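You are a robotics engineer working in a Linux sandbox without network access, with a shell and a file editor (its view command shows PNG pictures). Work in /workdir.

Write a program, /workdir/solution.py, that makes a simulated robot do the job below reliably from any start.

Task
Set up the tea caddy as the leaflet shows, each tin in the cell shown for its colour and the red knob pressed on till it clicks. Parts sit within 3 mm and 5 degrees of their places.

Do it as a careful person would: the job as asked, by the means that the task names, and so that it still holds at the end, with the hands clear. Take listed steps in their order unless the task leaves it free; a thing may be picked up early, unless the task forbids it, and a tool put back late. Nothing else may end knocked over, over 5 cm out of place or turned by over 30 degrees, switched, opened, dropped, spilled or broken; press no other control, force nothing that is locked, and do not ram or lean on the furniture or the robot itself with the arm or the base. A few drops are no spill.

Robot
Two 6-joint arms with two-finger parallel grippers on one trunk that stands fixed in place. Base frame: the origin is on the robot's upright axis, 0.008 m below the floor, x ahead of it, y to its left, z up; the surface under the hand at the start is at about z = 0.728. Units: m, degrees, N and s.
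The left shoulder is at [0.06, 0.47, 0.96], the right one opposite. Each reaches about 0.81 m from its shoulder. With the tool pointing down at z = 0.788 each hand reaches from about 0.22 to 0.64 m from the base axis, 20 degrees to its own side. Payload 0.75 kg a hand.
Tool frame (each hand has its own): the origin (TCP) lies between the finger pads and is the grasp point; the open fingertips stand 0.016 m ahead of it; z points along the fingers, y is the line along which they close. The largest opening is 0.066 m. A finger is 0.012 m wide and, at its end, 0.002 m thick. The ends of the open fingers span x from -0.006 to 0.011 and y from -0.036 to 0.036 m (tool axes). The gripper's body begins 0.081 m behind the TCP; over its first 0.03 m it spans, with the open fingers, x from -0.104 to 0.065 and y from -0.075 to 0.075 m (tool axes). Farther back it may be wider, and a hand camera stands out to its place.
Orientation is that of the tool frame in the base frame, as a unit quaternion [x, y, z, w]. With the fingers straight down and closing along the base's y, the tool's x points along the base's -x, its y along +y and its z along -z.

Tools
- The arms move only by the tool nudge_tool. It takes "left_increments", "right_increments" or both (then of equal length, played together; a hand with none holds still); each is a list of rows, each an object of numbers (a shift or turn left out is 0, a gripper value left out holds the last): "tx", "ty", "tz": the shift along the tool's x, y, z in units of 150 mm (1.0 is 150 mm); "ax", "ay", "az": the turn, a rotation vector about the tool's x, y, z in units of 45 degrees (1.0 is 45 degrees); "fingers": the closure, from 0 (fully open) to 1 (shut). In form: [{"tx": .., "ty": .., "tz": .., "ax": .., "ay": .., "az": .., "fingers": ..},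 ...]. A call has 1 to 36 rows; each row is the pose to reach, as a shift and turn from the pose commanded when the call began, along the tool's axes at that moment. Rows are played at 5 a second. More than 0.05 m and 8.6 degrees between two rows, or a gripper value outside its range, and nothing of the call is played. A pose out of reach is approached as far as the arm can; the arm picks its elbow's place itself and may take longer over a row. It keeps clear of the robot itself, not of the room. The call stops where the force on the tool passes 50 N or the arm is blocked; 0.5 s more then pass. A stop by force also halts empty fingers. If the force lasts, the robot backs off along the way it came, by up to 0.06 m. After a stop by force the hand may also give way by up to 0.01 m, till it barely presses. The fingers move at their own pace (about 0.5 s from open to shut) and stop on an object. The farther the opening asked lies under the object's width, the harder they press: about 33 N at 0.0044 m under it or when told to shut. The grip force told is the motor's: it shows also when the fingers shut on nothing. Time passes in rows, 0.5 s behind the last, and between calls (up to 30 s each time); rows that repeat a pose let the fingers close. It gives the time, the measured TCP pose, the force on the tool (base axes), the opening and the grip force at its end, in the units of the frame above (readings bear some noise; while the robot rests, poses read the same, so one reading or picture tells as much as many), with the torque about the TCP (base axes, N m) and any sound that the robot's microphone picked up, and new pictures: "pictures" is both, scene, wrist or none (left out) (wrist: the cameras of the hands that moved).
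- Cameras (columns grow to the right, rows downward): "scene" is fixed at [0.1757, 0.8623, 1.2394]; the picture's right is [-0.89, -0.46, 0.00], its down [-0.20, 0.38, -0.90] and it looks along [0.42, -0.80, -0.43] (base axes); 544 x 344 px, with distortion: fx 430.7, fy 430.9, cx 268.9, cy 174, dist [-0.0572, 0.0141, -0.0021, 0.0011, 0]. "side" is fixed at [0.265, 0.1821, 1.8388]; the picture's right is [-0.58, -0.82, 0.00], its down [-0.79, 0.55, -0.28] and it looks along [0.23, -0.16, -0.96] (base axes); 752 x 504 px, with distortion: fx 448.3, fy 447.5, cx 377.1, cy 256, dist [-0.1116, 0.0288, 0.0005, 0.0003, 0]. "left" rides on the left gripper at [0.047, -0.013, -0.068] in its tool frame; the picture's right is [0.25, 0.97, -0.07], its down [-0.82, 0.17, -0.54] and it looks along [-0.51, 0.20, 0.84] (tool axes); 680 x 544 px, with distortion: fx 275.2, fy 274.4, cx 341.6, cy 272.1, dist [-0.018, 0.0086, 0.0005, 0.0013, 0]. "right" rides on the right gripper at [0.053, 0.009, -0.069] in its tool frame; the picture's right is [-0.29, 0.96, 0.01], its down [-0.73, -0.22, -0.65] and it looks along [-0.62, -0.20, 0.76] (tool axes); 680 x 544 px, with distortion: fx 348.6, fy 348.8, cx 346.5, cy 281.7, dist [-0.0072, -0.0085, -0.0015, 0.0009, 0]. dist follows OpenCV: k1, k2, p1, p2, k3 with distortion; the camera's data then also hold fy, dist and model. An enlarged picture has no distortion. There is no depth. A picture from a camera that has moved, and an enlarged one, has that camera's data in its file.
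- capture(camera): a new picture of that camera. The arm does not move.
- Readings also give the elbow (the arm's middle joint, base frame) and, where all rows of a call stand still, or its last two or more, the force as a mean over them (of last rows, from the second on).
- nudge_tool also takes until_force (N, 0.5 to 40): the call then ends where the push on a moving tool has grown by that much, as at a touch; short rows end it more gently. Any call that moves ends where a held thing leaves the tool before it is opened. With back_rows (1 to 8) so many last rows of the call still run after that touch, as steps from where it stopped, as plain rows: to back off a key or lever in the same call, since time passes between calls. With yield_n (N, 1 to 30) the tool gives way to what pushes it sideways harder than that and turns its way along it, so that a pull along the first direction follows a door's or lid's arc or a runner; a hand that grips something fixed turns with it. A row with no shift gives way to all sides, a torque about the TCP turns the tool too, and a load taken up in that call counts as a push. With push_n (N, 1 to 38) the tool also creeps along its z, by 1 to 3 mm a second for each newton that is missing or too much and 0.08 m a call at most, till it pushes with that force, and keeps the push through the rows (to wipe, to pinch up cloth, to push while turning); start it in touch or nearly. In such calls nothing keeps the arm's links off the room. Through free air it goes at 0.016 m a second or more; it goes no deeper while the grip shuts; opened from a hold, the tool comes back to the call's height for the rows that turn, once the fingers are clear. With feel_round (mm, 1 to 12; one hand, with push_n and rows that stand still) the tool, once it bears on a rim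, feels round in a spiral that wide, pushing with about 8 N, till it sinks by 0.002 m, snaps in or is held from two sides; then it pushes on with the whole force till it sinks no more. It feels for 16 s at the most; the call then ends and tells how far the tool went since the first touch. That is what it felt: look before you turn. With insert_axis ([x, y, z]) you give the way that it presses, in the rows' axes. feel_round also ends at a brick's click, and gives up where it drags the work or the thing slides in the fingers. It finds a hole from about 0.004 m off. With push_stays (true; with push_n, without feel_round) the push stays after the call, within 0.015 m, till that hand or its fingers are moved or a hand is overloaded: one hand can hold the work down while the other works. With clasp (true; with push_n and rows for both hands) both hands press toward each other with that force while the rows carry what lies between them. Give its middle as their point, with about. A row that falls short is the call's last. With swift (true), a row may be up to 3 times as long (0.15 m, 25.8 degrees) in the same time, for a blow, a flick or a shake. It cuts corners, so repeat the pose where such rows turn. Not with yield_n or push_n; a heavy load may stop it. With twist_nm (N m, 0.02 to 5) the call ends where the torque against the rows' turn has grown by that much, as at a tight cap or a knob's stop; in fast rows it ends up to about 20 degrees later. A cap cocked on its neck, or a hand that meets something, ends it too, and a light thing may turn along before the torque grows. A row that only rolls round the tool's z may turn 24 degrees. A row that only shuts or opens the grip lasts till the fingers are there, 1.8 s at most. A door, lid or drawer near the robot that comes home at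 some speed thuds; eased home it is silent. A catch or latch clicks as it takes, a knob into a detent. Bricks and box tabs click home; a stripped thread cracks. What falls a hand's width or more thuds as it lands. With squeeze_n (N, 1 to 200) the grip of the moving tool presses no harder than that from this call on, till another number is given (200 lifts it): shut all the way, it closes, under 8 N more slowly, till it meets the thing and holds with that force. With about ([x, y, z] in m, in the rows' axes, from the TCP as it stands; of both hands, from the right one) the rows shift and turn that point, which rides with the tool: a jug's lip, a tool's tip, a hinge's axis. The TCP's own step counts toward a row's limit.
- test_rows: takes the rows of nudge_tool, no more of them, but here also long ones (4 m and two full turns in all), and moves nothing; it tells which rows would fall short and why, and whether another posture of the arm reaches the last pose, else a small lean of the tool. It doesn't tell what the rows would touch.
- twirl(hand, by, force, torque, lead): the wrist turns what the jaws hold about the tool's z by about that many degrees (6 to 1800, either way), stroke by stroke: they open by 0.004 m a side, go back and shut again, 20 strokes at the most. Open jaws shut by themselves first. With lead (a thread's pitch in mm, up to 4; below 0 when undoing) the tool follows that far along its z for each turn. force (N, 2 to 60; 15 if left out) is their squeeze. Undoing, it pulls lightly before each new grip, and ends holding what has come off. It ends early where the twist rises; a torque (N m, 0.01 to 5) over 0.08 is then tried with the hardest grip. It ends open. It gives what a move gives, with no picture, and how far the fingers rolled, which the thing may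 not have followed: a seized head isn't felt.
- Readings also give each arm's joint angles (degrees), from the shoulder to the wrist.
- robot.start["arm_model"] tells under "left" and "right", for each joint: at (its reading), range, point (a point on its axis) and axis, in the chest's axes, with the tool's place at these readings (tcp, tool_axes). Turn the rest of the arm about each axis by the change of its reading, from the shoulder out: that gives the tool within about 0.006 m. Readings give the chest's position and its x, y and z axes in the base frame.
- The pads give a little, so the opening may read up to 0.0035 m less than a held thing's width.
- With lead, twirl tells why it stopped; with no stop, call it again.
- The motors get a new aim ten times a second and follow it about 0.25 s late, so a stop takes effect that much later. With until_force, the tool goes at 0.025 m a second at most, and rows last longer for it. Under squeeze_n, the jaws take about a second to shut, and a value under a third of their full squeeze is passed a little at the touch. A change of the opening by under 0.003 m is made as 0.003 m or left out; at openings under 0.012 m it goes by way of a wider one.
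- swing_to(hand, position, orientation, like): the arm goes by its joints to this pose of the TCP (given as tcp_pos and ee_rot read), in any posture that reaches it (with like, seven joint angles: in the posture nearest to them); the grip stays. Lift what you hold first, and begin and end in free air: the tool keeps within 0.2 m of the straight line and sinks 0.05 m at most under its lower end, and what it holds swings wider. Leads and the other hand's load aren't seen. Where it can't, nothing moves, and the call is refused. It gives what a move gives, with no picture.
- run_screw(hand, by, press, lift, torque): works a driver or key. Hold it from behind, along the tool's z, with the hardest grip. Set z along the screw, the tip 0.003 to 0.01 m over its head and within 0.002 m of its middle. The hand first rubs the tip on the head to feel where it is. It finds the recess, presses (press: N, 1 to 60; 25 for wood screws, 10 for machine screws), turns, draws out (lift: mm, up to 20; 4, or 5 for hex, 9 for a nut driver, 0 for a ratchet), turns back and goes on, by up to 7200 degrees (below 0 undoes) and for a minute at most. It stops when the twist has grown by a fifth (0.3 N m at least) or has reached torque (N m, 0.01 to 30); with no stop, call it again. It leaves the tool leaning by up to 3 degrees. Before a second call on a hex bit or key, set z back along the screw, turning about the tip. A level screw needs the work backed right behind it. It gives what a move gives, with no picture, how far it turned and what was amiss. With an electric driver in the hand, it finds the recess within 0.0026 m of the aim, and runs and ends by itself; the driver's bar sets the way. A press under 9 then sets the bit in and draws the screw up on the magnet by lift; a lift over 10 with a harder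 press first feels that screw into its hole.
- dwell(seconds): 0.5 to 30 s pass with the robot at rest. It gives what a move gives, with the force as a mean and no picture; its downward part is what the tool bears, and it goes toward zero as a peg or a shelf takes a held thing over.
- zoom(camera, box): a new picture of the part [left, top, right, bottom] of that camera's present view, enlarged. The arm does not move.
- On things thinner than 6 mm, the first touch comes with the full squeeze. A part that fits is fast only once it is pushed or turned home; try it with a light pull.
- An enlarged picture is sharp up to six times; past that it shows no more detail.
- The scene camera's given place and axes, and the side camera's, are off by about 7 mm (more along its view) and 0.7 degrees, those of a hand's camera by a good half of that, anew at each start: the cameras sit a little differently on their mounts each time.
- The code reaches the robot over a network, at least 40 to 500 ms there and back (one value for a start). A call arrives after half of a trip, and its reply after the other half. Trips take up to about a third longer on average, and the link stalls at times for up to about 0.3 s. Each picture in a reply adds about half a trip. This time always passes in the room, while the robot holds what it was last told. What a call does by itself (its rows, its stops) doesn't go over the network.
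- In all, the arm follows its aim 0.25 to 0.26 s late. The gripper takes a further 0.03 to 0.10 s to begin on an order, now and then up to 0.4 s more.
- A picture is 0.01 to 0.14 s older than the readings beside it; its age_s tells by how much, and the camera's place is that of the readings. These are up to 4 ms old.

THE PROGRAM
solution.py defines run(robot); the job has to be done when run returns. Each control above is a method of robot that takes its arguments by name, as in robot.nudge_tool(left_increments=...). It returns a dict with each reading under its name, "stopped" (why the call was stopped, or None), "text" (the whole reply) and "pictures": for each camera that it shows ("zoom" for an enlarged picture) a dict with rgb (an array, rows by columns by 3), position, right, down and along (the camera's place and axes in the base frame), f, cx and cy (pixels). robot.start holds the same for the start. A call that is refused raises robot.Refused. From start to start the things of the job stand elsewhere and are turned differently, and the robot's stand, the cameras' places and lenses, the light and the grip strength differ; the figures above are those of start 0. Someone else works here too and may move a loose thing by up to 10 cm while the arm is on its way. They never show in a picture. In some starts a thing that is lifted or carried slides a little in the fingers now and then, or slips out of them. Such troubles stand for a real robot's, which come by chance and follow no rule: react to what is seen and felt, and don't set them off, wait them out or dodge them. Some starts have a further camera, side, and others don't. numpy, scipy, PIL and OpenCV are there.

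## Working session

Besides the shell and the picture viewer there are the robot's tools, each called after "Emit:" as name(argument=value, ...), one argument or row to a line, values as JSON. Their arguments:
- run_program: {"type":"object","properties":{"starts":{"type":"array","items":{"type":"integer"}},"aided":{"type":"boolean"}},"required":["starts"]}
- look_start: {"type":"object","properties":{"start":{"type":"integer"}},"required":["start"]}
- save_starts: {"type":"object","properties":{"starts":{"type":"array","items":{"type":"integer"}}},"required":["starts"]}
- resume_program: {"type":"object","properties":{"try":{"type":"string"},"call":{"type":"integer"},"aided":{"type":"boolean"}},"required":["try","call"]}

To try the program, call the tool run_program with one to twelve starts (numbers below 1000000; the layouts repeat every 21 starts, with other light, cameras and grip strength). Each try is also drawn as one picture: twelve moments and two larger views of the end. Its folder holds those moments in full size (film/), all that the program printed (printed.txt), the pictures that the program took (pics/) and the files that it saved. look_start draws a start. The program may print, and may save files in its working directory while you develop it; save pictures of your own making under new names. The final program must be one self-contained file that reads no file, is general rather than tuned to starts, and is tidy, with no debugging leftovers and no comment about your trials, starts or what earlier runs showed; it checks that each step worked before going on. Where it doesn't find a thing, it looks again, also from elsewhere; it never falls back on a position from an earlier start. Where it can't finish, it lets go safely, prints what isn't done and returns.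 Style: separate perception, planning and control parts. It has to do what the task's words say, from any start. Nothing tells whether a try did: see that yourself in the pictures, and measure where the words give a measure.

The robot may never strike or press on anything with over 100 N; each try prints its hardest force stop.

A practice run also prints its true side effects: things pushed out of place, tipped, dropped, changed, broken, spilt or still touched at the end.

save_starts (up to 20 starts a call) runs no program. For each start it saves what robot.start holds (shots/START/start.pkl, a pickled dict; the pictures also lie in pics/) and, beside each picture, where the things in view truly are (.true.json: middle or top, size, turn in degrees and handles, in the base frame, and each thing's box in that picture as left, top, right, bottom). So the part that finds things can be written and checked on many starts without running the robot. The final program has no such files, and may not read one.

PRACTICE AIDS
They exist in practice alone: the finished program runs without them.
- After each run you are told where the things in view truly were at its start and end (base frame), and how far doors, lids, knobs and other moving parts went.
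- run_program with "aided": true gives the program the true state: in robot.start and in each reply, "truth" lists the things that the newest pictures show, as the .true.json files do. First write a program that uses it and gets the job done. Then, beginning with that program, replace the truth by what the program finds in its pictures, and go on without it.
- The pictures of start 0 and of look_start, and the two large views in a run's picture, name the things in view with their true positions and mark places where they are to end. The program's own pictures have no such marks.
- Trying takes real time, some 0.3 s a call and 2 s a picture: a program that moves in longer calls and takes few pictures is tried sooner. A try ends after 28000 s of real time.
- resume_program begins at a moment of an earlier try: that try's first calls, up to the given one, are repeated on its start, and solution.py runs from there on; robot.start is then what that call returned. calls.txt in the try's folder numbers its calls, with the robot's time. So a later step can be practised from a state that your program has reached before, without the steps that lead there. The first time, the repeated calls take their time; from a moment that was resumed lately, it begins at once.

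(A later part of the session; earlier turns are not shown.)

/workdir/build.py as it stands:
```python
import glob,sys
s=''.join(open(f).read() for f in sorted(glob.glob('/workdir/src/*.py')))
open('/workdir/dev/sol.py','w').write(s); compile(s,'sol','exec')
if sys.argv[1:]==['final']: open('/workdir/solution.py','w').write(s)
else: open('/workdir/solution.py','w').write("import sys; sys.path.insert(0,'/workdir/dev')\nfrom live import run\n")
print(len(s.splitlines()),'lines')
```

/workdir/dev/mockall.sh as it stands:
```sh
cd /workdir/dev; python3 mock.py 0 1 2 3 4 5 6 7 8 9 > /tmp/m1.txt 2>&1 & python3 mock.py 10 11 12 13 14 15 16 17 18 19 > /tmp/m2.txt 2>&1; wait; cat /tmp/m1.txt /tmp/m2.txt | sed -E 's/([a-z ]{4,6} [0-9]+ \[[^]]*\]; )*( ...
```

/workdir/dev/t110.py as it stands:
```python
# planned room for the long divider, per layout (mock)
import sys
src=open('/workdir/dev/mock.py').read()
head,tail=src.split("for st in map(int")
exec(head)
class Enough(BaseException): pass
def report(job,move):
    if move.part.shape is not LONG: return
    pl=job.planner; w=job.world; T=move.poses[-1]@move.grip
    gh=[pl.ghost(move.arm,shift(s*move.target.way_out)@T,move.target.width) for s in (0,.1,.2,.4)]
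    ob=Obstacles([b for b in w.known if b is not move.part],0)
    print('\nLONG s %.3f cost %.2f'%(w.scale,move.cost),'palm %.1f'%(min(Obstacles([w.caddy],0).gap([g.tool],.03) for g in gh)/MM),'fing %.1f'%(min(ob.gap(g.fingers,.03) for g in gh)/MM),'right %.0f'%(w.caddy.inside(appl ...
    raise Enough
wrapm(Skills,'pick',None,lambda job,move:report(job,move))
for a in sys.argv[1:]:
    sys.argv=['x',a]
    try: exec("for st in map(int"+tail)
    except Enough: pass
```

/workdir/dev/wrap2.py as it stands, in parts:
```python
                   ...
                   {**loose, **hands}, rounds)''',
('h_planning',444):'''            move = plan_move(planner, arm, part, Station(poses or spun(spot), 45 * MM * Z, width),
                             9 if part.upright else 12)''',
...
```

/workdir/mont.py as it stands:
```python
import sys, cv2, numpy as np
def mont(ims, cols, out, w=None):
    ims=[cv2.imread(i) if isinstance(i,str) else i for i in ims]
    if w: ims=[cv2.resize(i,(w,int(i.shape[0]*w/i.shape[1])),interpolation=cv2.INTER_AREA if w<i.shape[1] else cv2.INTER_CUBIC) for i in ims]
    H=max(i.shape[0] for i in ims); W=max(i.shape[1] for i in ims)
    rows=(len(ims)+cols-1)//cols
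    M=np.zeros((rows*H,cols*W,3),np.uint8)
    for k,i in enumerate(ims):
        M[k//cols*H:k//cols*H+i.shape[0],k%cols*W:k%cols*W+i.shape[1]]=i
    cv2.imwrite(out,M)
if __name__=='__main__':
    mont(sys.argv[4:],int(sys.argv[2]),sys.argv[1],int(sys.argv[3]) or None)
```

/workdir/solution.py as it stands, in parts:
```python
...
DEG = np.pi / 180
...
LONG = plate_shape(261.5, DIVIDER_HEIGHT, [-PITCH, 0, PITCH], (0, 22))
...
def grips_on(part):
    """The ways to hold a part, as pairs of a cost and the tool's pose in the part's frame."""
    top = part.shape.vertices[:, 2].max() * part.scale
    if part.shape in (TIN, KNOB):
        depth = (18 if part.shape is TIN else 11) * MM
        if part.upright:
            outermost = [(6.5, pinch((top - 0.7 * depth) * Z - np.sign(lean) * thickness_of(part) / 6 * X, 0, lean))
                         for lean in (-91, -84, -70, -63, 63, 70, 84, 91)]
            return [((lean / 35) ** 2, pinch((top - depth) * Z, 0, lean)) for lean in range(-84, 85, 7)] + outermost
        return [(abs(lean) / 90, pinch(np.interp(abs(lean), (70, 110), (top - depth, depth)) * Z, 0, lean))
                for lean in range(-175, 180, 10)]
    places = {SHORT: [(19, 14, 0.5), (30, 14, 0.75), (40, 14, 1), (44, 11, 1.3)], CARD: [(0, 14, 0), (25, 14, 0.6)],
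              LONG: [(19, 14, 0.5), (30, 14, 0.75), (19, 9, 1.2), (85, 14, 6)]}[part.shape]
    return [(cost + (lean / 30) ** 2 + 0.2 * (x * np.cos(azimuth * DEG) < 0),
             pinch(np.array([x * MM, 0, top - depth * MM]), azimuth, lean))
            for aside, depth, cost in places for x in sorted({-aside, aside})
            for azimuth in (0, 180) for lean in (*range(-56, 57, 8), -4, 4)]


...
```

```bash
cd /workdir && PYTHONPATH=. python3 - <<'EOF'
from dev.ed import *
sub('h_planning','''    return [(cost + (lean / 30) ** 2 + 0.2 * (x * np.cos(azimuth * DEG) < 0),
''','''    # The camera is best over a plate's longer part, but on the long divider that puts the motor close to a post.
    preference = 0.7 if part.shape is LONG else -0.2
    return [(cost + (lean / 30) ** 2 + max(preference * np.sign(x * np.cos(azimuth * DEG)), 0),
''')
EOF
python3 build.py > /dev/null; cd dev; (python3 t110.py 0 1 2 3 4 5 6 7 8 9 >/tmp/a1 2>&1 & python3 t110.py 10 11 12 13 14 15 16 18 19 > /tmp/a2 2>&1; wait); cat /tmp/a1 /tmp/a2 | grep "LONG\|Error" | awk '{print $7,$9,$11,$13,$15}' | sort | uniq -c; cd ..; bash dev/mockall.sh 2>&1 | grep -c DONE; grep -v DONE /tmp/m1.txt /tmp/m2.txt | cut -c1-150; cp bak/solution_060.py solution.py
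```

```text
      2 30.0 14.8 -30 -0.00 1
      1 30.0 6.3 -20 -0.00 1
      7 30.0 7.5 -18 -0.00 1
      2 30.0 7.5 -20 -0.07 1
      4 30.0 7.6 -20 -0.07 1
      2 30.0 8.5 -19 -0.07 1
      1 30.0 8.6 -19 -0.07 1
19
/tmp/m2.txt:## 17 9  caddy unseen. take<pick<slide<bring_caddy<prep| GAVE UP sim 23s calls 12 cpu 3s
```

```bash
cd /workdir && cp -r src bak/21 && python3 build.py final && python3 -m py_compile solution.py && awk 'length>120' solution.py | wc -l && cp solution.py bak/solution_062.py && diff bak/solution_060.py solution.py
```

```text
3169 lines
0
1820c1820,1822
<     return [(cost + (lean / 30) ** 2 + 0.2 * (x * np.cos(azimuth * DEG) < 0),
---
>     # The camera is best over a plate's longer part, but on the long divider that puts the motor close to a post.
>     preference = 0.7 if part.shape is LONG else -0.2
>     return [(cost + (lean / 30) ** 2 + max(preference * np.sign(x * np.cos(azimuth * DEG)), 0),
```

Emit:
run_program(
  starts=[384,385,386,387,388,389,390,391,392,393,399,400],
)

```text
start 384: the program ran to its end; ended at 1239 s after 794 calls; force stops 0; side effects: none; picture: runs/062_start384/film.png
truly, at the start (base frame, m): tea caddy middle [0.565, -0.02, 0.805], turned -99.0 degrees; short divider middle [0.404, 0.379, 0.759], turned -117.0 degrees; short divider middle [0.439, 0.362, 0.759], turned -117.0 degrees; short divider middle [0.473, 0.344, 0.759], turned -117.0 degrees; long divider middle [0.508, 0.327, 0.759], turned -117.0 degrees; tea menu card middle [0.542, 0.31, 0.793], turned -117.0 degrees; assam tea tin middle [0.347, -0.175, 0.771], turned -133.0 degrees; green tea tin middle [0.63, -0.3, 0.771], turned -49.0 degrees; chamomile tea tin middle [0.712, -0.195, 0.771], turned -31.0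 degrees; mint tea tin middle [0.525, -0.331, 0.771], turned -112.0 degrees; rooibos tea tin middle [0.649, -0.236, 0.771], turned -80.0 degrees; berry tea tin middle [0.613, -0.376, 0.771], turned -86.0 degrees; jasmine tea tin middle [0.454, -0.314, 0.771], turned -98.0 degrees; chai tea tin middle [0.724, -0.335, 0.771], turned -79.0 degrees; caddy handle middle [0.432, 0.038, 0.753], turned -7.0 degrees; handle knob middle [0.398, -0.194, 0.74], turned -94.0 degrees
truly, at the end (base frame, m): tea caddy middle [0.288, 0.019, 0.805], turned -89.0 degrees; short divider middle [0.283, -0.044, 0.759], turned -179.0 degrees; short divider middle [0.282, 0.018, 0.759], turned -179.0 degrees; short divider middle [0.282, 0.081, 0.759], turned 1.0 degrees; long divider middle [0.283, 0.018, 0.759], turned 91.0 degrees; tea menu card middle [0.355, 0.02, 0.814], turned -89.0 degrees; assam tea tin middle [0.251, 0.112, 0.778], turned 62.0 degrees; green tea tin middle [0.25, 0.05, 0.778], turned -18.0 degrees; chamomile tea tin middle [0.251, -0.012, 0.778], turned 104.0 degrees; mint tea tin middle [0.251, -0.076, 0.778], turned -171.0 degrees; rooibos tea tin middle [0.313, 0.113, 0.778], turned -96.0 degrees; berry tea tin middle [0.313, 0.051, 0.778], turned -71.0 degrees; jasmine tea tin middle [0.313, -0.013, 0.778], turned 96.0 degrees; chai tea tin middle [0.315, -0.076, 0.778], turned -139.0 degrees; caddy handle middle [0.282, 0.015, 0.859], turned -179.0 degrees; handle knob middle [0.28, 0.172, 0.859], turned 1.0 degrees
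The caddy is set up, and the knob has clicked.

start 385: the program ran to its end; ended at 1226 s after 731 calls; force stops 0; side effects: none; picture: runs/062_start385/film.png
truly, at the start (base frame, m): tea caddy middle [0.582, 0.062, 0.786], turned -76.0 degrees; short divider middle [0.405, 0.376, 0.741], turned -101.0 degrees; short divider middle [0.441, 0.369, 0.741], turned -101.0 degrees; short divider middle [0.477, 0.358, 0.741], turned -102.0 degrees; long divider middle [0.514, 0.354, 0.741], turned -101.0 degrees; tea menu card middle [0.55, 0.347, 0.774], turned -101.0 degrees; assam tea tin middle [0.546, -0.196, 0.752], turned -123.0 degrees; green tea tin middle [0.58, -0.391, 0.752], turned -59.0 degrees; chamomile tea tin middle [0.682, -0.277, 0.752], turned -85.0 degrees; mint tea tin middle [0.638, -0.408, 0.752], turned -60.0 degrees; rooibos tea tin middle [0.585, -0.303, 0.752], turned -97.0 degrees; berry tea tin middle [0.365, -0.263, 0.752], turned -41.0 degrees; jasmine tea tin middle [0.633, -0.198, 0.752], turned -125.0 degrees; chai tea tin middle [0.493, -0.287, 0.752], turned -93.0 degrees; caddy handle middle [0.405, 0.023, 0.735], turned 176.0 degrees; handle knob middle [0.428, -0.155, 0.723], turned -73.0 degrees
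truly, at the end (base frame, m): tea caddy middle [0.276, 0.023, 0.786], turned -89.0 degrees; short divider middle [0.271, -0.038, 0.741], turned 1.0 degrees; short divider middle [0.271, 0.023, 0.741], turned 1.0 degrees; short divider middle [0.27, 0.083, 0.741], turned -179.0 degrees; long divider middle [0.27, 0.022, 0.741], turned -89.0 degrees; tea menu card middle [0.341, 0.022, 0.794], turned -89.0 degrees; assam tea tin middle [0.24, 0.113, 0.76], turned 147.0 degrees; green tea tin middle [0.241, 0.052, 0.76], turned -28.0 degrees; chamomile tea tin middle [0.241, -0.008, 0.76], turned 170.0 degrees; mint tea tin middle [0.242, -0.069, 0.76], turned -104.0 degrees; rooibos tea tin middle [0.301, 0.112, 0.76], turned -52.0 degrees; berry tea tin middle [0.302, 0.054, 0.76], turned 139.0 degrees; jasmine tea tin middle [0.303, -0.008, 0.76], turned -110.0 degrees; chai tea tin middle [0.302, -0.067, 0.76], turned 148.0 degrees; caddy handle middle [0.27, 0.019, 0.837], turned -179.0 degrees; handle knob middle [0.269, 0.17, 0.837], turned 1.0 degrees
The caddy is set up, and the knob has clicked.

start 386: the program ran to its end; ended at 1192 s after 840 calls; force stops 0; side effects: none; picture: runs/062_start386/film.png
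truly, at the start (base frame, m): tea caddy middle [0.622, 0.097, 0.792], turned -103.0 degrees; short divider middle [0.49, 0.427, 0.742], turned -106.0 degrees; short divider middle [0.53, 0.42, 0.742], turned -106.0 degrees; short divider middle [0.57, 0.409, 0.742], turned -106.0 degrees; long divider middle [0.609, 0.397, 0.742], turned -106.0 degrees; tea menu card middle [0.648, 0.386, 0.779], turned -106.0 degrees; assam tea tin middle [0.635, -0.176, 0.755], turned -114.0 degrees; green tea tin middle [0.561, -0.371, 0.755], turned -126.0 degrees; chamomile tea tin middle [0.431, -0.365, 0.755], turned -81.0 degrees; mint tea tin middle [0.434, -0.249, 0.755], turned -101.0 degrees; rooibos tea tin middle [0.725, -0.151, 0.755], turned -72.0 degrees; berry tea tin middle [0.737, -0.247, 0.755], turned -76.0 degrees; jasmine tea tin middle [0.549, -0.249, 0.755], turned -123.0 degrees; chai tea tin middle [0.624, -0.247, 0.755], turned -89.0 degrees; caddy handle middle [0.468, 0.136, 0.736], turned 177.0 degrees; handle knob middle [0.57, -0.154, 0.722], turned -85.0 degrees
truly, at the end (base frame, m): tea caddy middle [0.303, 0.02, 0.792], turned -90.0 degrees; short divider middle [0.298, -0.046, 0.742], turned 0.0 degrees; short divider middle [0.298, 0.02, 0.742], turned 180.0 degrees; short divider middle [0.298, 0.087, 0.742], turned 180.0 degrees; long divider middle [0.298, 0.02, 0.742], turned -90.0 degrees; tea menu card middle [0.375, 0.02, 0.801], turned -90.0 degrees; assam tea tin middle [0.264, 0.119, 0.763], turned -85.0 degrees; green tea tin middle [0.265, 0.053, 0.763], turned -96.0 degrees; chamomile tea tin middle [0.265, -0.013, 0.763], turned -51.0 degrees; mint tea tin middle [0.263, -0.08, 0.763], turned -176.0 degrees; rooibos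 tea tin middle [0.332, 0.121, 0.763], turned 17.0 degrees; berry tea tin middle [0.33, 0.054, 0.763], turned -62.0 degrees; jasmine tea tin middle [0.331, -0.012, 0.763], turned -123.0 degrees; chai tea tin middle [0.332, -0.079, 0.763], turned 91.0 degrees; caddy handle middle [0.297, 0.017, 0.849], turned 180.0 degrees; handle knob middle [0.297, 0.183, 0.849], turned 180.0 degrees
Trouble: the knob isn't where it was expected.
The caddy is set up, and the knob has clicked.

start 387: the program ran to its end; ended at 1533 s after 847 calls; force stops 0; side effects: none; picture: runs/062_start387/film.png
truly, at the start (base frame, m): tea caddy middle [0.579, -0.058, 0.797], turned -88.0 degrees; short divider middle [0.513, 0.28, 0.746], turned -74.0 degrees; short divider middle [0.554, 0.291, 0.746], turned -74.0 degrees; short divider middle [0.594, 0.303, 0.746], turned -74.0 degrees; long divider middle [0.634, 0.315, 0.746], turned -74.0 degrees; tea menu card middle [0.675, 0.326, 0.783], turned -74.0 degrees; assam tea tin middle [0.403, -0.461, 0.759], turned -131.0 degrees; green tea tin middle [0.663, -0.379, 0.759], turned -148.0 degrees; chamomile tea tin middle [0.36, -0.304, 0.759], turned -60.0 degrees; mint tea tin middle [0.569, -0.262, 0.759], turned -103.0 degrees; rooibos tea tin middle [0.444, -0.201, 0.759], turned -94.0 degrees; berry tea tin middle [0.487, -0.465, 0.759], turned -81.0 degrees; jasmine tea tin middle [0.72, -0.225, 0.759], turned -110.0 degrees; chai tea tin middle [0.52, -0.361, 0.759], turned -109.0 degrees; caddy handle middle [0.418, 0.016, 0.739], turned -169.0 degrees; handle knob middle [0.434, -0.285, 0.725], turned -94.0 degrees
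truly, at the end (base frame, m): tea caddy middle [0.277, 0.001, 0.797], turned -90.0 degrees; short divider middle [0.27, -0.068, 0.746], turned 180.0 degrees; short divider middle [0.27, 0.001, 0.746], turned 0.0 degrees; short divider middle [0.271, 0.07, 0.746], turned 180.0 degrees; long divider middle [0.27, 0.001, 0.746], turned 90.0 degrees; tea menu card middle [0.352, 0.001, 0.806], turned -90.0 degrees; assam tea tin middle [0.237, 0.104, 0.767], turned 80.0 degrees; green tea tin middle [0.236, 0.035, 0.767], turned -28.0 degrees; chamomile tea tin middle [0.236, -0.032, 0.767], turned -46.0 degrees; mint tea tin middle [0.235, -0.1, 0.767], turned -163.0 degrees; rooibos tea tin middle [0.307, 0.103, 0.767], turned 146.0 degrees; berry tea tin middle [0.304, 0.034, 0.767], turned -50.0 degrees; jasmine tea tin middle [0.304, -0.033, 0.767], turned -110.0 degrees; chai tea tin middle [0.305, -0.1, 0.767], turned 147.0 degrees; caddy handle middle [0.27, -0.002, 0.855], turned 180.0 degrees; handle knob middle [0.271, 0.169, 0.855], turned 0.0 degrees
Trouble: the knob isn't where it was expected.
The caddy is set up, and the knob has clicked.

start 388: the program ran to its end; ended at 994 s after 694 calls; force stops 0; side effects: none; picture: runs/062_start388/film.png
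truly, at the start (base frame, m): tea caddy middle [0.558, 0.011, 0.8], turned -119.0 degrees; short divider middle [0.395, 0.334, 0.752], turned -83.0 degrees; short divider middle [0.434, 0.339, 0.752], turned -83.0 degrees; short divider middle [0.472, 0.344, 0.752], turned -83.0 degrees; long divider middle [0.511, 0.349, 0.752], turned -83.0 degrees; tea menu card middle [0.55, 0.354, 0.787], turned -83.0 degrees; assam tea tin middle [0.67, -0.401, 0.765], turned -102.0 degrees; green tea tin middle [0.499, -0.416, 0.765], turned -111.0 degrees; chamomile tea tin middle [0.515, -0.206, 0.765], turned -66.0 degrees; mint tea tin middle [0.392, -0.436, 0.765], turned -91.0 degrees; rooibos tea tin middle [0.341, -0.201, 0.765], turned -129.0 degrees; berry tea tin middle [0.509, -0.309, 0.765], turned -57.0 degrees; jasmine tea tin middle [0.656, -0.235, 0.765], turned -112.0 degrees; chai tea tin middle [0.601, -0.322, 0.765], turned -68.0 degrees; caddy handle middle [0.412, 0.067, 0.746], turned 164.0 degrees; handle knob middle [0.423, -0.188, 0.733], turned -114.0 degrees
truly, at the end (base frame, m): tea caddy middle [0.276, 0.022, 0.8], turned -91.0 degrees; short divider middle [0.27, -0.041, 0.752], turned 179.0 degrees; short divider middle [0.27, 0.022, 0.752], turned -1.0 degrees; short divider middle [0.271, 0.085, 0.752], turned -1.0 degrees; long divider middle [0.27, 0.023, 0.752], turned -91.0 degrees; tea menu card middle [0.344, 0.02, 0.808], turned -91.0 degrees; assam tea tin middle [0.239, 0.117, 0.772], turned -42.0 degrees; green tea tin middle [0.24, 0.055, 0.772], turned -67.0 degrees; chamomile tea tin middle [0.239, -0.009, 0.772], turned -52.0 degrees; mint tea tin middle [0.238, -0.072, 0.772], turned -137.0 degrees; rooibos tea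 tin middle [0.303, 0.117, 0.772], turned -175.0 degrees; berry tea tin middle [0.302, 0.052, 0.772], turned 137.0 degrees; jasmine tea tin middle [0.303, -0.01, 0.772], turned -83.0 degrees; chai tea tin middle [0.301, -0.074, 0.772], turned -173.0 degrees; caddy handle middle [0.269, 0.018, 0.854], turned 179.0 degrees; handle knob middle [0.271, 0.177, 0.854], turned 179.0 degrees
The caddy is set up, and the knob has clicked.

start 389: the program ran to its end; ended at 1559 s after 919 calls; force stops 0; side effects: none; picture: runs/062_start389/film.png
truly, at the start (base frame, m): tea caddy middle [0.617, 0.07, 0.802], turned -84.0 degrees; short divider middle [0.451, 0.394, 0.751], turned -63.0 degrees; short divider middle [0.489, 0.413, 0.751], turned -63.0 degrees; short divider middle [0.526, 0.432, 0.751], turned -63.0 degrees; long divider middle [0.564, 0.452, 0.751], turned -63.0 degrees; tea menu card middle [0.601, 0.471, 0.788], turned -63.0 degrees; assam tea tin middle [0.447, -0.298, 0.764], turned -131.0 degrees; green tea tin middle [0.653, -0.339, 0.764], turned -111.0 degrees; chamomile tea tin middle [0.753, -0.227, 0.764], turned -58.0 degrees; mint tea tin middle [0.379, -0.19, 0.764], turned -98.0 degrees; rooibos tea tin middle [0.584, -0.221, 0.764], turned -52.0 degrees; berry tea tin middle [0.693, -0.133, 0.764], turned -88.0 degrees; jasmine tea tin middle [0.662, -0.246, 0.764], turned -100.0 degrees; chai tea tin middle [0.544, -0.128, 0.764], turned -79.0 degrees; caddy handle middle [0.43, 0.053, 0.744], turned -159.0 degrees; handle knob middle [0.464, -0.196, 0.73], turned -116.0 degrees
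truly, at the end (base frame, m): tea caddy middle [0.28, 0.092, 0.802], turned -94.0 degrees; short divider middle [0.269, 0.023, 0.751], turned 176.0 degrees; short divider middle [0.274, 0.092, 0.751], turned -4.0 degrees; short divider middle [0.278, 0.161, 0.751], turned 176.0 degrees; long divider middle [0.274, 0.092, 0.751], turned -94.0 degrees; tea menu card middle [0.357, 0.088, 0.812], turned -94.0 degrees; assam tea tin middle [0.246, 0.198, 0.772], turned -104.0 degrees; green tea tin middle [0.242, 0.129, 0.772], turned -98.0 degrees; chamomile tea tin middle [0.238, 0.06, 0.772], turned -1.0 degrees; mint tea tin middle [0.233, -0.008, 0.772], turned 168.0 degrees; rooibos tea tin middle [0.313, 0.192, 0.772], turned -39.0 degrees; berry tea tin middle [0.311, 0.124, 0.772], turned -91.0 degrees; jasmine tea tin middle [0.306, 0.056, 0.772], turned -73.0 degrees; chai tea tin middle [0.302, -0.014, 0.772], turned 158.0 degrees; caddy handle middle [0.359, -0.25, 0.731], turned 0.0 degrees; handle knob middle [0.464, -0.196, 0.73], turned -116.0 degrees
Trouble: the caddy isn't where it was expected.
Trouble: the caddy isn't where it was expected.
Trouble: the caddy isn't where it was expected.
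Trouble: the caddy isn't where it was expected.
Trouble: the caddy isn't where it was expected.
Trouble: the caddy isn't where it was expected.
Trouble: the caddy isn't where it was expected.
Trouble: the caddy isn't where it was expected.
Trouble: the caddy isn't where it was expected.
Trouble: the caddy isn't where it was expected.
Stopped because the caddy isn't where it was expected. Not done: thread the rod, press on the knob, check the tins, take the hands away.

start 390: the program ran to its end; ended at 1363 s after 847 calls; force stops 0; side effects: none; picture: runs/062_start390/film.png
truly, at the start (base frame, m): tea caddy middle [0.597, -0.041, 0.808], turned -93.0 degrees; short divider middle [0.448, 0.277, 0.756], turned -79.0 degrees; short divider middle [0.49, 0.285, 0.756], turned -79.0 degrees; short divider middle [0.532, 0.293, 0.756], turned -79.0 degrees; long divider middle [0.574, 0.3, 0.756], turned -79.0 degrees; tea menu card middle [0.616, 0.308, 0.794], turned -79.0 degrees; assam tea tin middle [0.501, -0.354, 0.77], turned -121.0 degrees; green tea tin middle [0.492, -0.47, 0.77], turned -83.0 degrees; chamomile tea tin middle [0.487, -0.268, 0.77], turned -84.0 degrees; mint tea tin middle [0.698, -0.383, 0.77], turned -106.0 degrees; rooibos tea tin middle [0.299, -0.291, 0.77], turned -77.0 degrees; berry tea tin middle [0.627, -0.272, 0.77], turned -113.0 degrees; jasmine tea tin middle [0.408, -0.341, 0.77], turned -135.0 degrees; chai tea tin middle [0.738, -0.315, 0.77], turned -96.0 degrees; caddy handle middle [0.418, 0.001, 0.75], turned 171.0 degrees; handle knob middle [0.428, -0.228, 0.736], turned -87.0 degrees
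truly, at the end (base frame, m): tea caddy middle [0.285, 0.017, 0.808], turned -91.0 degrees; short divider middle [0.277, -0.052, 0.756], turned 179.0 degrees; short divider middle [0.278, 0.017, 0.756], turned -1.0 degrees; short divider middle [0.28, 0.087, 0.756], turned -1.0 degrees; long divider middle [0.278, 0.018, 0.756], turned 89.0 degrees; tea menu card middle [0.359, 0.016, 0.818], turned -91.0 degrees; assam tea tin middle [0.245, 0.122, 0.778], turned -62.0 degrees; green tea tin middle [0.245, 0.053, 0.778], turned -23.0 degrees; chamomile tea tin middle [0.244, -0.017, 0.778], turned -70.0 degrees; mint tea tin middle [0.242, -0.086, 0.778], turned 163.0 degrees; rooibos tea tin middle [0.316, 0.12, 0.778], turned 102.0 degrees; berry tea tin middle [0.315, 0.051, 0.778], turned -98.0 degrees; jasmine tea tin middle [0.313, -0.018, 0.778], turned -120.0 degrees; chai tea tin middle [0.31, -0.088, 0.778], turned 39.0 degrees; caddy handle middle [0.277, 0.013, 0.868], turned 179.0 degrees; handle knob middle [0.282, 0.187, 0.868], turned -1.0 degrees
The caddy is set up, and the knob has clicked.

start 391: the program ran to its end; ended at 1370 s after 831 calls; force stops 0; side effects: none; picture: runs/062_start391/film.png
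truly, at the start (base frame, m): tea caddy middle [0.585, -0.049, 0.79], turned -116.0 degrees; short divider middle [0.475, 0.318, 0.741], turned -104.0 degrees; short divider middle [0.514, 0.309, 0.741], turned -104.0 degrees; short divider middle [0.553, 0.299, 0.741], turned -104.0 degrees; long divider middle [0.592, 0.289, 0.741], turned -104.0 degrees; tea menu card middle [0.631, 0.28, 0.776], turned -104.0 degrees; assam tea tin middle [0.52, -0.409, 0.753], turned -142.0 degrees; green tea tin middle [0.704, -0.28, 0.753], turned -81.0 degrees; chamomile tea tin middle [0.344, -0.242, 0.753], turned -92.0 degrees; mint tea tin middle [0.636, -0.25, 0.753], turned -83.0 degrees; rooibos tea tin middle [0.537, -0.326, 0.753], turned -81.0 degrees; berry tea tin middle [0.396, -0.426, 0.753], turned -92.0 degrees; jasmine tea tin middle [0.596, -0.45, 0.753], turned -107.0 degrees; chai tea tin middle [0.698, -0.354, 0.753], turned -107.0 degrees; caddy handle middle [0.452, 0.006, 0.735], turned 165.0 degrees; handle knob middle [0.543, -0.263, 0.721], turned -74.0 degrees
truly, at the end (base frame, m): tea caddy middle [0.294, 0.022, 0.79], turned -90.0 degrees; short divider middle [0.288, -0.044, 0.741], turned 180.0 degrees; short divider middle [0.288, 0.022, 0.741], turned 0.0 degrees; short divider middle [0.288, 0.087, 0.741], turned 0.0 degrees; long divider middle [0.288, 0.021, 0.741], turned -90.0 degrees; tea menu card middle [0.366, 0.021, 0.799], turned -90.0 degrees; assam tea tin middle [0.256, 0.119, 0.761], turned 83.0 degrees; green tea tin middle [0.256, 0.054, 0.761], turned 53.0 degrees; chamomile tea tin middle [0.255, -0.009, 0.761], turned -91.0 degrees; mint tea tin middle [0.256, -0.077, 0.761], turned -158.0 degrees; rooibos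 tea tin middle [0.323, 0.12, 0.761], turned -21.0 degrees; berry tea tin middle [0.321, 0.053, 0.761], turned 104.0 degrees; jasmine tea tin middle [0.321, -0.009, 0.761], turned -79.0 degrees; chai tea tin middle [0.32, -0.077, 0.761], turned 118.0 degrees; caddy handle middle [0.287, 0.018, 0.845], turned 180.0 degrees; handle knob middle [0.287, 0.182, 0.845], turned 0.0 degrees
The caddy is set up, and the knob has clicked.

start 392: the program ran to its end; ended at 1407 s after 869 calls; force stops 0; side effects: none; picture: runs/062_start392/film.png
truly, at the start (base frame, m): tea caddy middle [0.588, -0.034, 0.805], turned -101.0 degrees; short divider middle [0.4, 0.203, 0.759], turned -64.0 degrees; short divider middle [0.432, 0.226, 0.759], turned -64.0 degrees; short divider middle [0.466, 0.243, 0.759], turned -64.0 degrees; long divider middle [0.501, 0.26, 0.759], turned -64.0 degrees; tea menu card middle [0.535, 0.276, 0.793], turned -64.0 degrees; assam tea tin middle [0.385, -0.289, 0.771], turned -103.0 degrees; green tea tin middle [0.627, -0.341, 0.771], turned -106.0 degrees; chamomile tea tin middle [0.354, -0.346, 0.771], turned -105.0 degrees; mint tea tin middle [0.621, -0.273, 0.771], turned -126.0 degrees; rooibos tea tin middle [0.648, -0.453, 0.771], turned -114.0 degrees; berry tea tin middle [0.499, -0.358, 0.771], turned -79.0 degrees; jasmine tea tin middle [0.53, -0.294, 0.771], turned -102.0 degrees; chai tea tin middle [0.56, -0.453, 0.771], turned -107.0 degrees; caddy handle middle [0.412, -0.065, 0.753], turned 172.0 degrees; handle knob middle [0.528, -0.212, 0.74], turned -84.0 degrees
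truly, at the end (base frame, m): tea caddy middle [0.28, 0.022, 0.805], turned -90.0 degrees; short divider middle [0.275, -0.04, 0.759], turned 180.0 degrees; short divider middle [0.275, 0.022, 0.759], turned 0.0 degrees; short divider middle [0.275, 0.085, 0.759], turned 0.0 degrees; long divider middle [0.274, 0.023, 0.759], turned 90.0 degrees; tea menu card middle [0.347, 0.021, 0.814], turned -91.0 degrees; assam tea tin middle [0.244, 0.116, 0.778], turned -72.0 degrees; green tea tin middle [0.245, 0.052, 0.778], turned -106.0 degrees; chamomile tea tin middle [0.244, -0.008, 0.778], turned -91.0 degrees; mint tea tin middle [0.245, -0.071, 0.778], turned 174.0 degrees; rooibos tea tin middle [0.307, 0.117, 0.778], turned -68.0 degrees; berry tea tin middle [0.306, 0.054, 0.778], turned 118.0 degrees; jasmine tea tin middle [0.306, -0.009, 0.778], turned -87.0 degrees; chai tea tin middle [0.306, -0.07, 0.778], turned 164.0 degrees; caddy handle middle [0.274, 0.019, 0.859], turned 180.0 degrees; handle knob middle [0.275, 0.175, 0.859], turned 0.0 degrees
Trouble: the black tin isn't where it was expected.
Trouble: the black tin isn't where it was expected.
The caddy is set up, and the knob has clicked.

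start 393: the program ran to its end; ended at 1137 s after 801 calls; force stops 0; side effects: none; picture: runs/062_start393/film.png
truly, at the start (base frame, m): tea caddy middle [0.566, -0.054, 0.797], turned -88.0 degrees; short divider middle [0.377, 0.236, 0.746], turned -71.0 degrees; short divider middle [0.416, 0.25, 0.746], turned -71.0 degrees; short divider middle [0.456, 0.264, 0.746], turned -71.0 degrees; long divider middle [0.496, 0.277, 0.746], turned -71.0 degrees; tea menu card middle [0.536, 0.291, 0.783], turned -71.0 degrees; assam tea tin middle [0.27, -0.369, 0.759], turned -112.0 degrees; green tea tin middle [0.352, -0.31, 0.759], turned -117.0 degrees; chamomile tea tin middle [0.48, -0.374, 0.759], turned -105.0 degrees; mint tea tin middle [0.709, -0.309, 0.759], turned -138.0 degrees; rooibos tea tin middle [0.519, -0.26, 0.759], turned -72.0 degrees; berry tea tin middle [0.675, -0.421, 0.759], turned -79.0 degrees; jasmine tea tin middle [0.597, -0.311, 0.759], turned -127.0 degrees; chai tea tin middle [0.581, -0.512, 0.759], turned -102.0 degrees; caddy handle middle [0.425, -0.041, 0.739], turned 170.0 degrees; handle knob middle [0.357, -0.233, 0.725], turned -119.0 degrees
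truly, at the end (base frame, m): tea caddy middle [0.284, 0.003, 0.797], turned -90.0 degrees; short divider middle [0.278, -0.066, 0.746], turned -180.0 degrees; short divider middle [0.278, 0.003, 0.746], turned 0.0 degrees; short divider middle [0.277, 0.071, 0.746], turned 0.0 degrees; long divider middle [0.278, 0.002, 0.746], turned -90.0 degrees; tea menu card middle [0.357, 0.004, 0.807], turned -90.0 degrees; assam tea tin middle [0.243, 0.105, 0.768], turned 65.0 degrees; green tea tin middle [0.244, 0.036, 0.768], turned -102.0 degrees; chamomile tea tin middle [0.244, -0.032, 0.768], turned -76.0 degrees; mint tea tin middle [0.245, -0.1, 0.768], turned 121.0 degrees; rooibos tea tin middle [0.312, 0.106, 0.768], turned 167.0 degrees; berry tea tin middle [0.313, 0.036, 0.768], turned -51.0 degrees; jasmine tea tin middle [0.313, -0.031, 0.768], turned -111.0 degrees; chai tea tin middle [0.313, -0.1, 0.768], turned 168.0 degrees; caddy handle middle [0.277, -0.001, 0.856], turned 0.0 degrees; handle knob middle [0.276, 0.171, 0.856], turned -180.0 degrees
The caddy is set up, and the knob has clicked.

start 399: the program ran to its end; ended at 1454 s after 892 calls; force stops 0; side effects: none; picture: runs/062_start399/film.png
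truly, at the start (base frame, m): tea caddy middle [0.593, -0.031, 0.812], turned -86.0 degrees; short divider middle [0.392, 0.352, 0.76], turned -93.0 degrees; short divider middle [0.435, 0.35, 0.76], turned -93.0 degrees; short divider middle [0.477, 0.348, 0.76], turned -93.0 degrees; long divider middle [0.52, 0.346, 0.76], turned -93.0 degrees; tea menu card middle [0.562, 0.344, 0.798], turned -93.0 degrees; assam tea tin middle [0.436, -0.408, 0.774], turned -80.0 degrees; green tea tin middle [0.694, -0.243, 0.774], turned -101.0 degrees; chamomile tea tin middle [0.569, -0.23, 0.774], turned -109.0 degrees; mint tea tin middle [0.544, -0.38, 0.774], turned -92.0 degrees; rooibos tea tin middle [0.514, -0.31, 0.774], turned -72.0 degrees; berry tea tin middle [0.353, -0.251, 0.774], turned -64.0 degrees; jasmine tea tin middle [0.63, -0.431, 0.774], turned -91.0 degrees; chai tea tin middle [0.68, -0.339, 0.774], turned -92.0 degrees; caddy handle middle [0.407, 0.02, 0.754], turned 167.0 degrees; handle knob middle [0.484, -0.215, 0.739], turned -127.0 degrees
truly, at the end (base frame, m): tea caddy middle [0.284, 0.043, 0.812], turned -90.0 degrees; short divider middle [0.277, -0.026, 0.76], turned 180.0 degrees; short divider middle [0.278, 0.043, 0.76], turned 0.0 degrees; short divider middle [0.277, 0.112, 0.76], turned 180.0 degrees; long divider middle [0.278, 0.042, 0.76], turned 90.0 degrees; tea menu card middle [0.358, 0.043, 0.821], turned -90.0 degrees; assam tea tin middle [0.244, 0.147, 0.782], turned 141.0 degrees; green tea tin middle [0.244, 0.077, 0.782], turned -111.0 degrees; chamomile tea tin middle [0.243, 0.009, 0.782], turned -98.0 degrees; mint tea tin middle [0.243, -0.061, 0.782], turned -152.0 degrees; rooibos tea tin middle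 [0.313, 0.147, 0.782], turned -12.0 degrees; berry tea tin middle [0.312, 0.078, 0.782], turned 114.0 degrees; jasmine tea tin middle [0.313, 0.009, 0.782], turned -61.0 degrees; chai tea tin middle [0.312, -0.06, 0.782], turned 102.0 degrees; caddy handle middle [0.278, 0.039, 0.871], turned -180.0 degrees; handle knob middle [0.277, 0.213, 0.871], turned 0.0 degrees
Trouble: stopped in row 7 (right hand): the held thing left the tool; the commanded pose is now the measured one.
Trouble: stopped in row 36 (left hand): the held thing left the tool; the commanded pose is now the measured one.
Trouble: no free way for the left hand.
The caddy is set up, and the knob has clicked.

start 400: the program ran to its end; ended at 1295 s after 913 calls; force stops 0; side effects: none; picture: runs/062_start400/film.png
truly, at the start (base frame, m): tea caddy middle [0.593, 0.037, 0.805], turned -91.0 degrees; short divider middle [0.523, 0.42, 0.754], turned -117.0 degrees; short divider middle [0.561, 0.4, 0.754], turned -117.0 degrees; short divider middle [0.599, 0.381, 0.754], turned -117.0 degrees; long divider middle [0.637, 0.362, 0.754], turned -117.0 degrees; tea menu card middle [0.674, 0.342, 0.791], turned -117.0 degrees; assam tea tin middle [0.357, -0.154, 0.767], turned -141.0 degrees; green tea tin middle [0.743, -0.331, 0.767], turned -86.0 degrees; chamomile tea tin middle [0.618, -0.352, 0.767], turned -73.0 degrees; mint tea tin middle [0.415, -0.393, 0.767], turned -149.0 degrees; rooibos tea tin middle [0.672, -0.25, 0.767], turned -117.0 degrees; berry tea tin middle [0.578, -0.204, 0.767], turned -79.0 degrees; jasmine tea tin middle [0.587, -0.277, 0.767], turned -167.0 degrees; chai tea tin middle [0.717, -0.165, 0.767], turned -96.0 degrees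; caddy handle middle [0.435, 0.049, 0.747], turned 11.0 degrees; handle knob middle [0.492, -0.157, 0.733], turned -127.0 degrees
truly, at the end (base frame, m): tea caddy middle [0.287, 0.019, 0.805], turned -90.0 degrees; short divider middle [0.28, -0.051, 0.754], turned 0.0 degrees; short divider middle [0.281, 0.019, 0.754], turned 180.0 degrees; short divider middle [0.281, 0.088, 0.754], turned 0.0 degrees; long divider middle [0.281, 0.019, 0.754], turned 90.0 degrees; tea menu card middle [0.361, 0.017, 0.815], turned -91.0 degrees; assam tea tin middle [0.246, 0.122, 0.775], turned -142.0 degrees; green tea tin middle [0.246, 0.053, 0.775], turned -8.0 degrees; chamomile tea tin middle [0.246, -0.016, 0.775], turned -28.0 degrees; mint tea tin middle [0.246, -0.085, 0.775], turned 147.0 degrees; rooibos tea tin middle [0.316, 0.122, 0.775], turned -87.0 degrees; berry tea tin middle [0.314, 0.053, 0.775], turned -112.0 degrees; jasmine tea tin middle [0.316, -0.017, 0.775], turned -149.0 degrees; chai tea tin middle [0.315, -0.084, 0.775], turned 43.0 degrees; caddy handle middle [0.28, 0.015, 0.864], turned 0.0 degrees; handle knob middle [0.281, 0.188, 0.864], turned 0.0 degrees
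Trouble: stopped in row 7 (right hand): the held thing left the tool; the commanded pose is now the measured one.
Trouble: stopped in row 6 (right hand): the held thing left the tool; the commanded pose is now the measured one.
Trouble: stopped in row 7 (right hand): the held thing left the tool; the commanded pose is now the measured one.
The caddy is set up, and the knob has clicked.
```

```bash
cd /workdir; ls runs/062_start389/pics/*.png | tail -75 | xargs -n1 basename | sed 's/.png//' | tr '\n' ' '
```

```text
713_zoom 715_right 717_right 723_right 724_left 725_zoom 727_right 728_left 729_zoom 748_right 749_left 750_zoom 759_right 760_left 761_zoom 772_right 773_left 774_zoom 838_right 839_left 840_zoom 845_left 847_left 849_left 852_right 853_left 854_zoom 859_left 861_left 863_left 866_right 867_left 868_zoom 873_left 875_left 877_left 881_right 882_left 883_zoom 888_left 890_left 892_left 895_right 896_left 897_zoom 902_left 904_left 906_left 909_right 910_left 911_zoom 916_left 919_left 921_left 924_right 925_left 926_zoom 931_left 933_left 935_left 938_right 939_left 940_zoom 945_left 947_left 949_left 952_right 953_left 954_zoom 960_left 962_left 964_left 967_right 968_left 969_zoom 
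```

View /workdir/runs/062_start389/film.png

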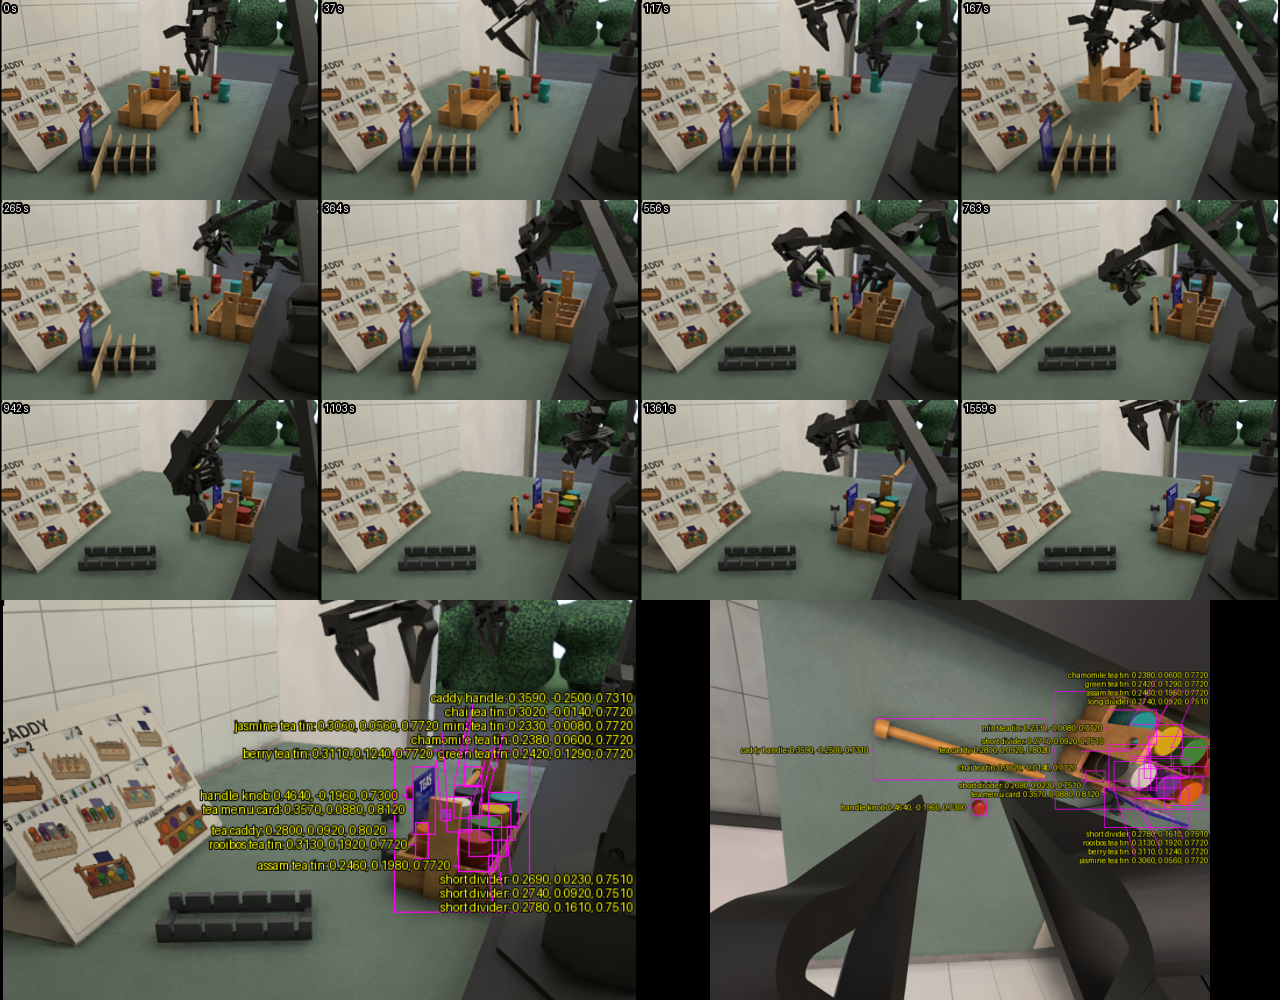

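```bash
cd /workdir; P=runs/062_start389/pics; python3 mont.py v/a.png 4 470 $P/{729_zoom,750_zoom,761_zoom,774_zoom,773_left,772_right,839_left,838_right}.png; sed -n 680,800p runs/062_start389/calls.txt | awk '{printf "%s:%s%s ", $1,$2,substr($4,1,1)}'
```

```text
680:1156.3n 681:1157.5n 682:1158.8n 683:1160.1n 684:1161.5n 685:1162.7n 686:1163.9n 687:1165.2n 688:1166.4n 689:1167.7n 690:1168.9n 691:1170.3n 692:1170.6c 693:1171.1c 694:1171.6z 695:1173.6n 696:1174.8n 697:1176.2n 698:1177.6n 699:1178.8n 700:1180.0n 701:1181.3n 702:1182.7n 703:1183.0c 704:1183.5c 705:1183.9z 706:1185.7n 707:1186.9n 708:1188.4n 709:1189.6n 710:1190.8n 711:1192.0n 712:1193.2n 713:1194.5n 714:1195.8n 715:1197.0n 716:1197.4c 717:1197.9c 718:1198.3z 719:1200.2n 720:1201.5n 721:1202.8n 722:1204.0n 723:1205.2n 724:1206.6n 725:1207.8n 726:1209.1n 727:1210.5n 728:1211.8n 729:1213.3n 730:1214.8n 731:1216.2n 732:1217.4n 733:1218.6n 734:1219.8n 735:1221.0n 736:1222.3n 737:1223.5n 738:1224.8n 739:1226.0n 740:1227.2n 741:1228.6n 742:1229.8n 743:1231.0n 744:1232.3n 745:1233.5n 746:1234.7n 747:1236.0n 748:1237.2n 749:1238.4n 750:1239.6n 751:1240.9n 752:1242.1n 753:1243.3n 754:1244.4n 755:1245.6n 756:1246.8n 757:1248.0n 758:1249.2n 759:1250.5n 760:1251.7n 761:1252.9n 762:1254.4n 763:1255.6n 764:1256.8n 765:1258.0n 766:1259.2n 767:1260.3n 768:1261.6n 769:1262.8n 770:1264.0n 771:1265.2n 772:1266.4n 773:1267.6n 774:1269.0n 775:1270.3n 776:1271.7n 777:1272.9n 778:1274.3n 779:1275.5n 780:1277.0n 781:1277.3c 782:1277.7c 783:1278.2z 784:1283.1n 785:1289.2n 786:1292.2n 787:1292.5c 788:1295.5n 789:1295.8c 790:1301.0n 791:1301.4c 792:1303.7n 793:1309.5n 794:1309.9c 795:1310.3c 796:1310.8z 797:1315.8n 798:1317.1n 799:1318.3n 800:1320.9n 
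```

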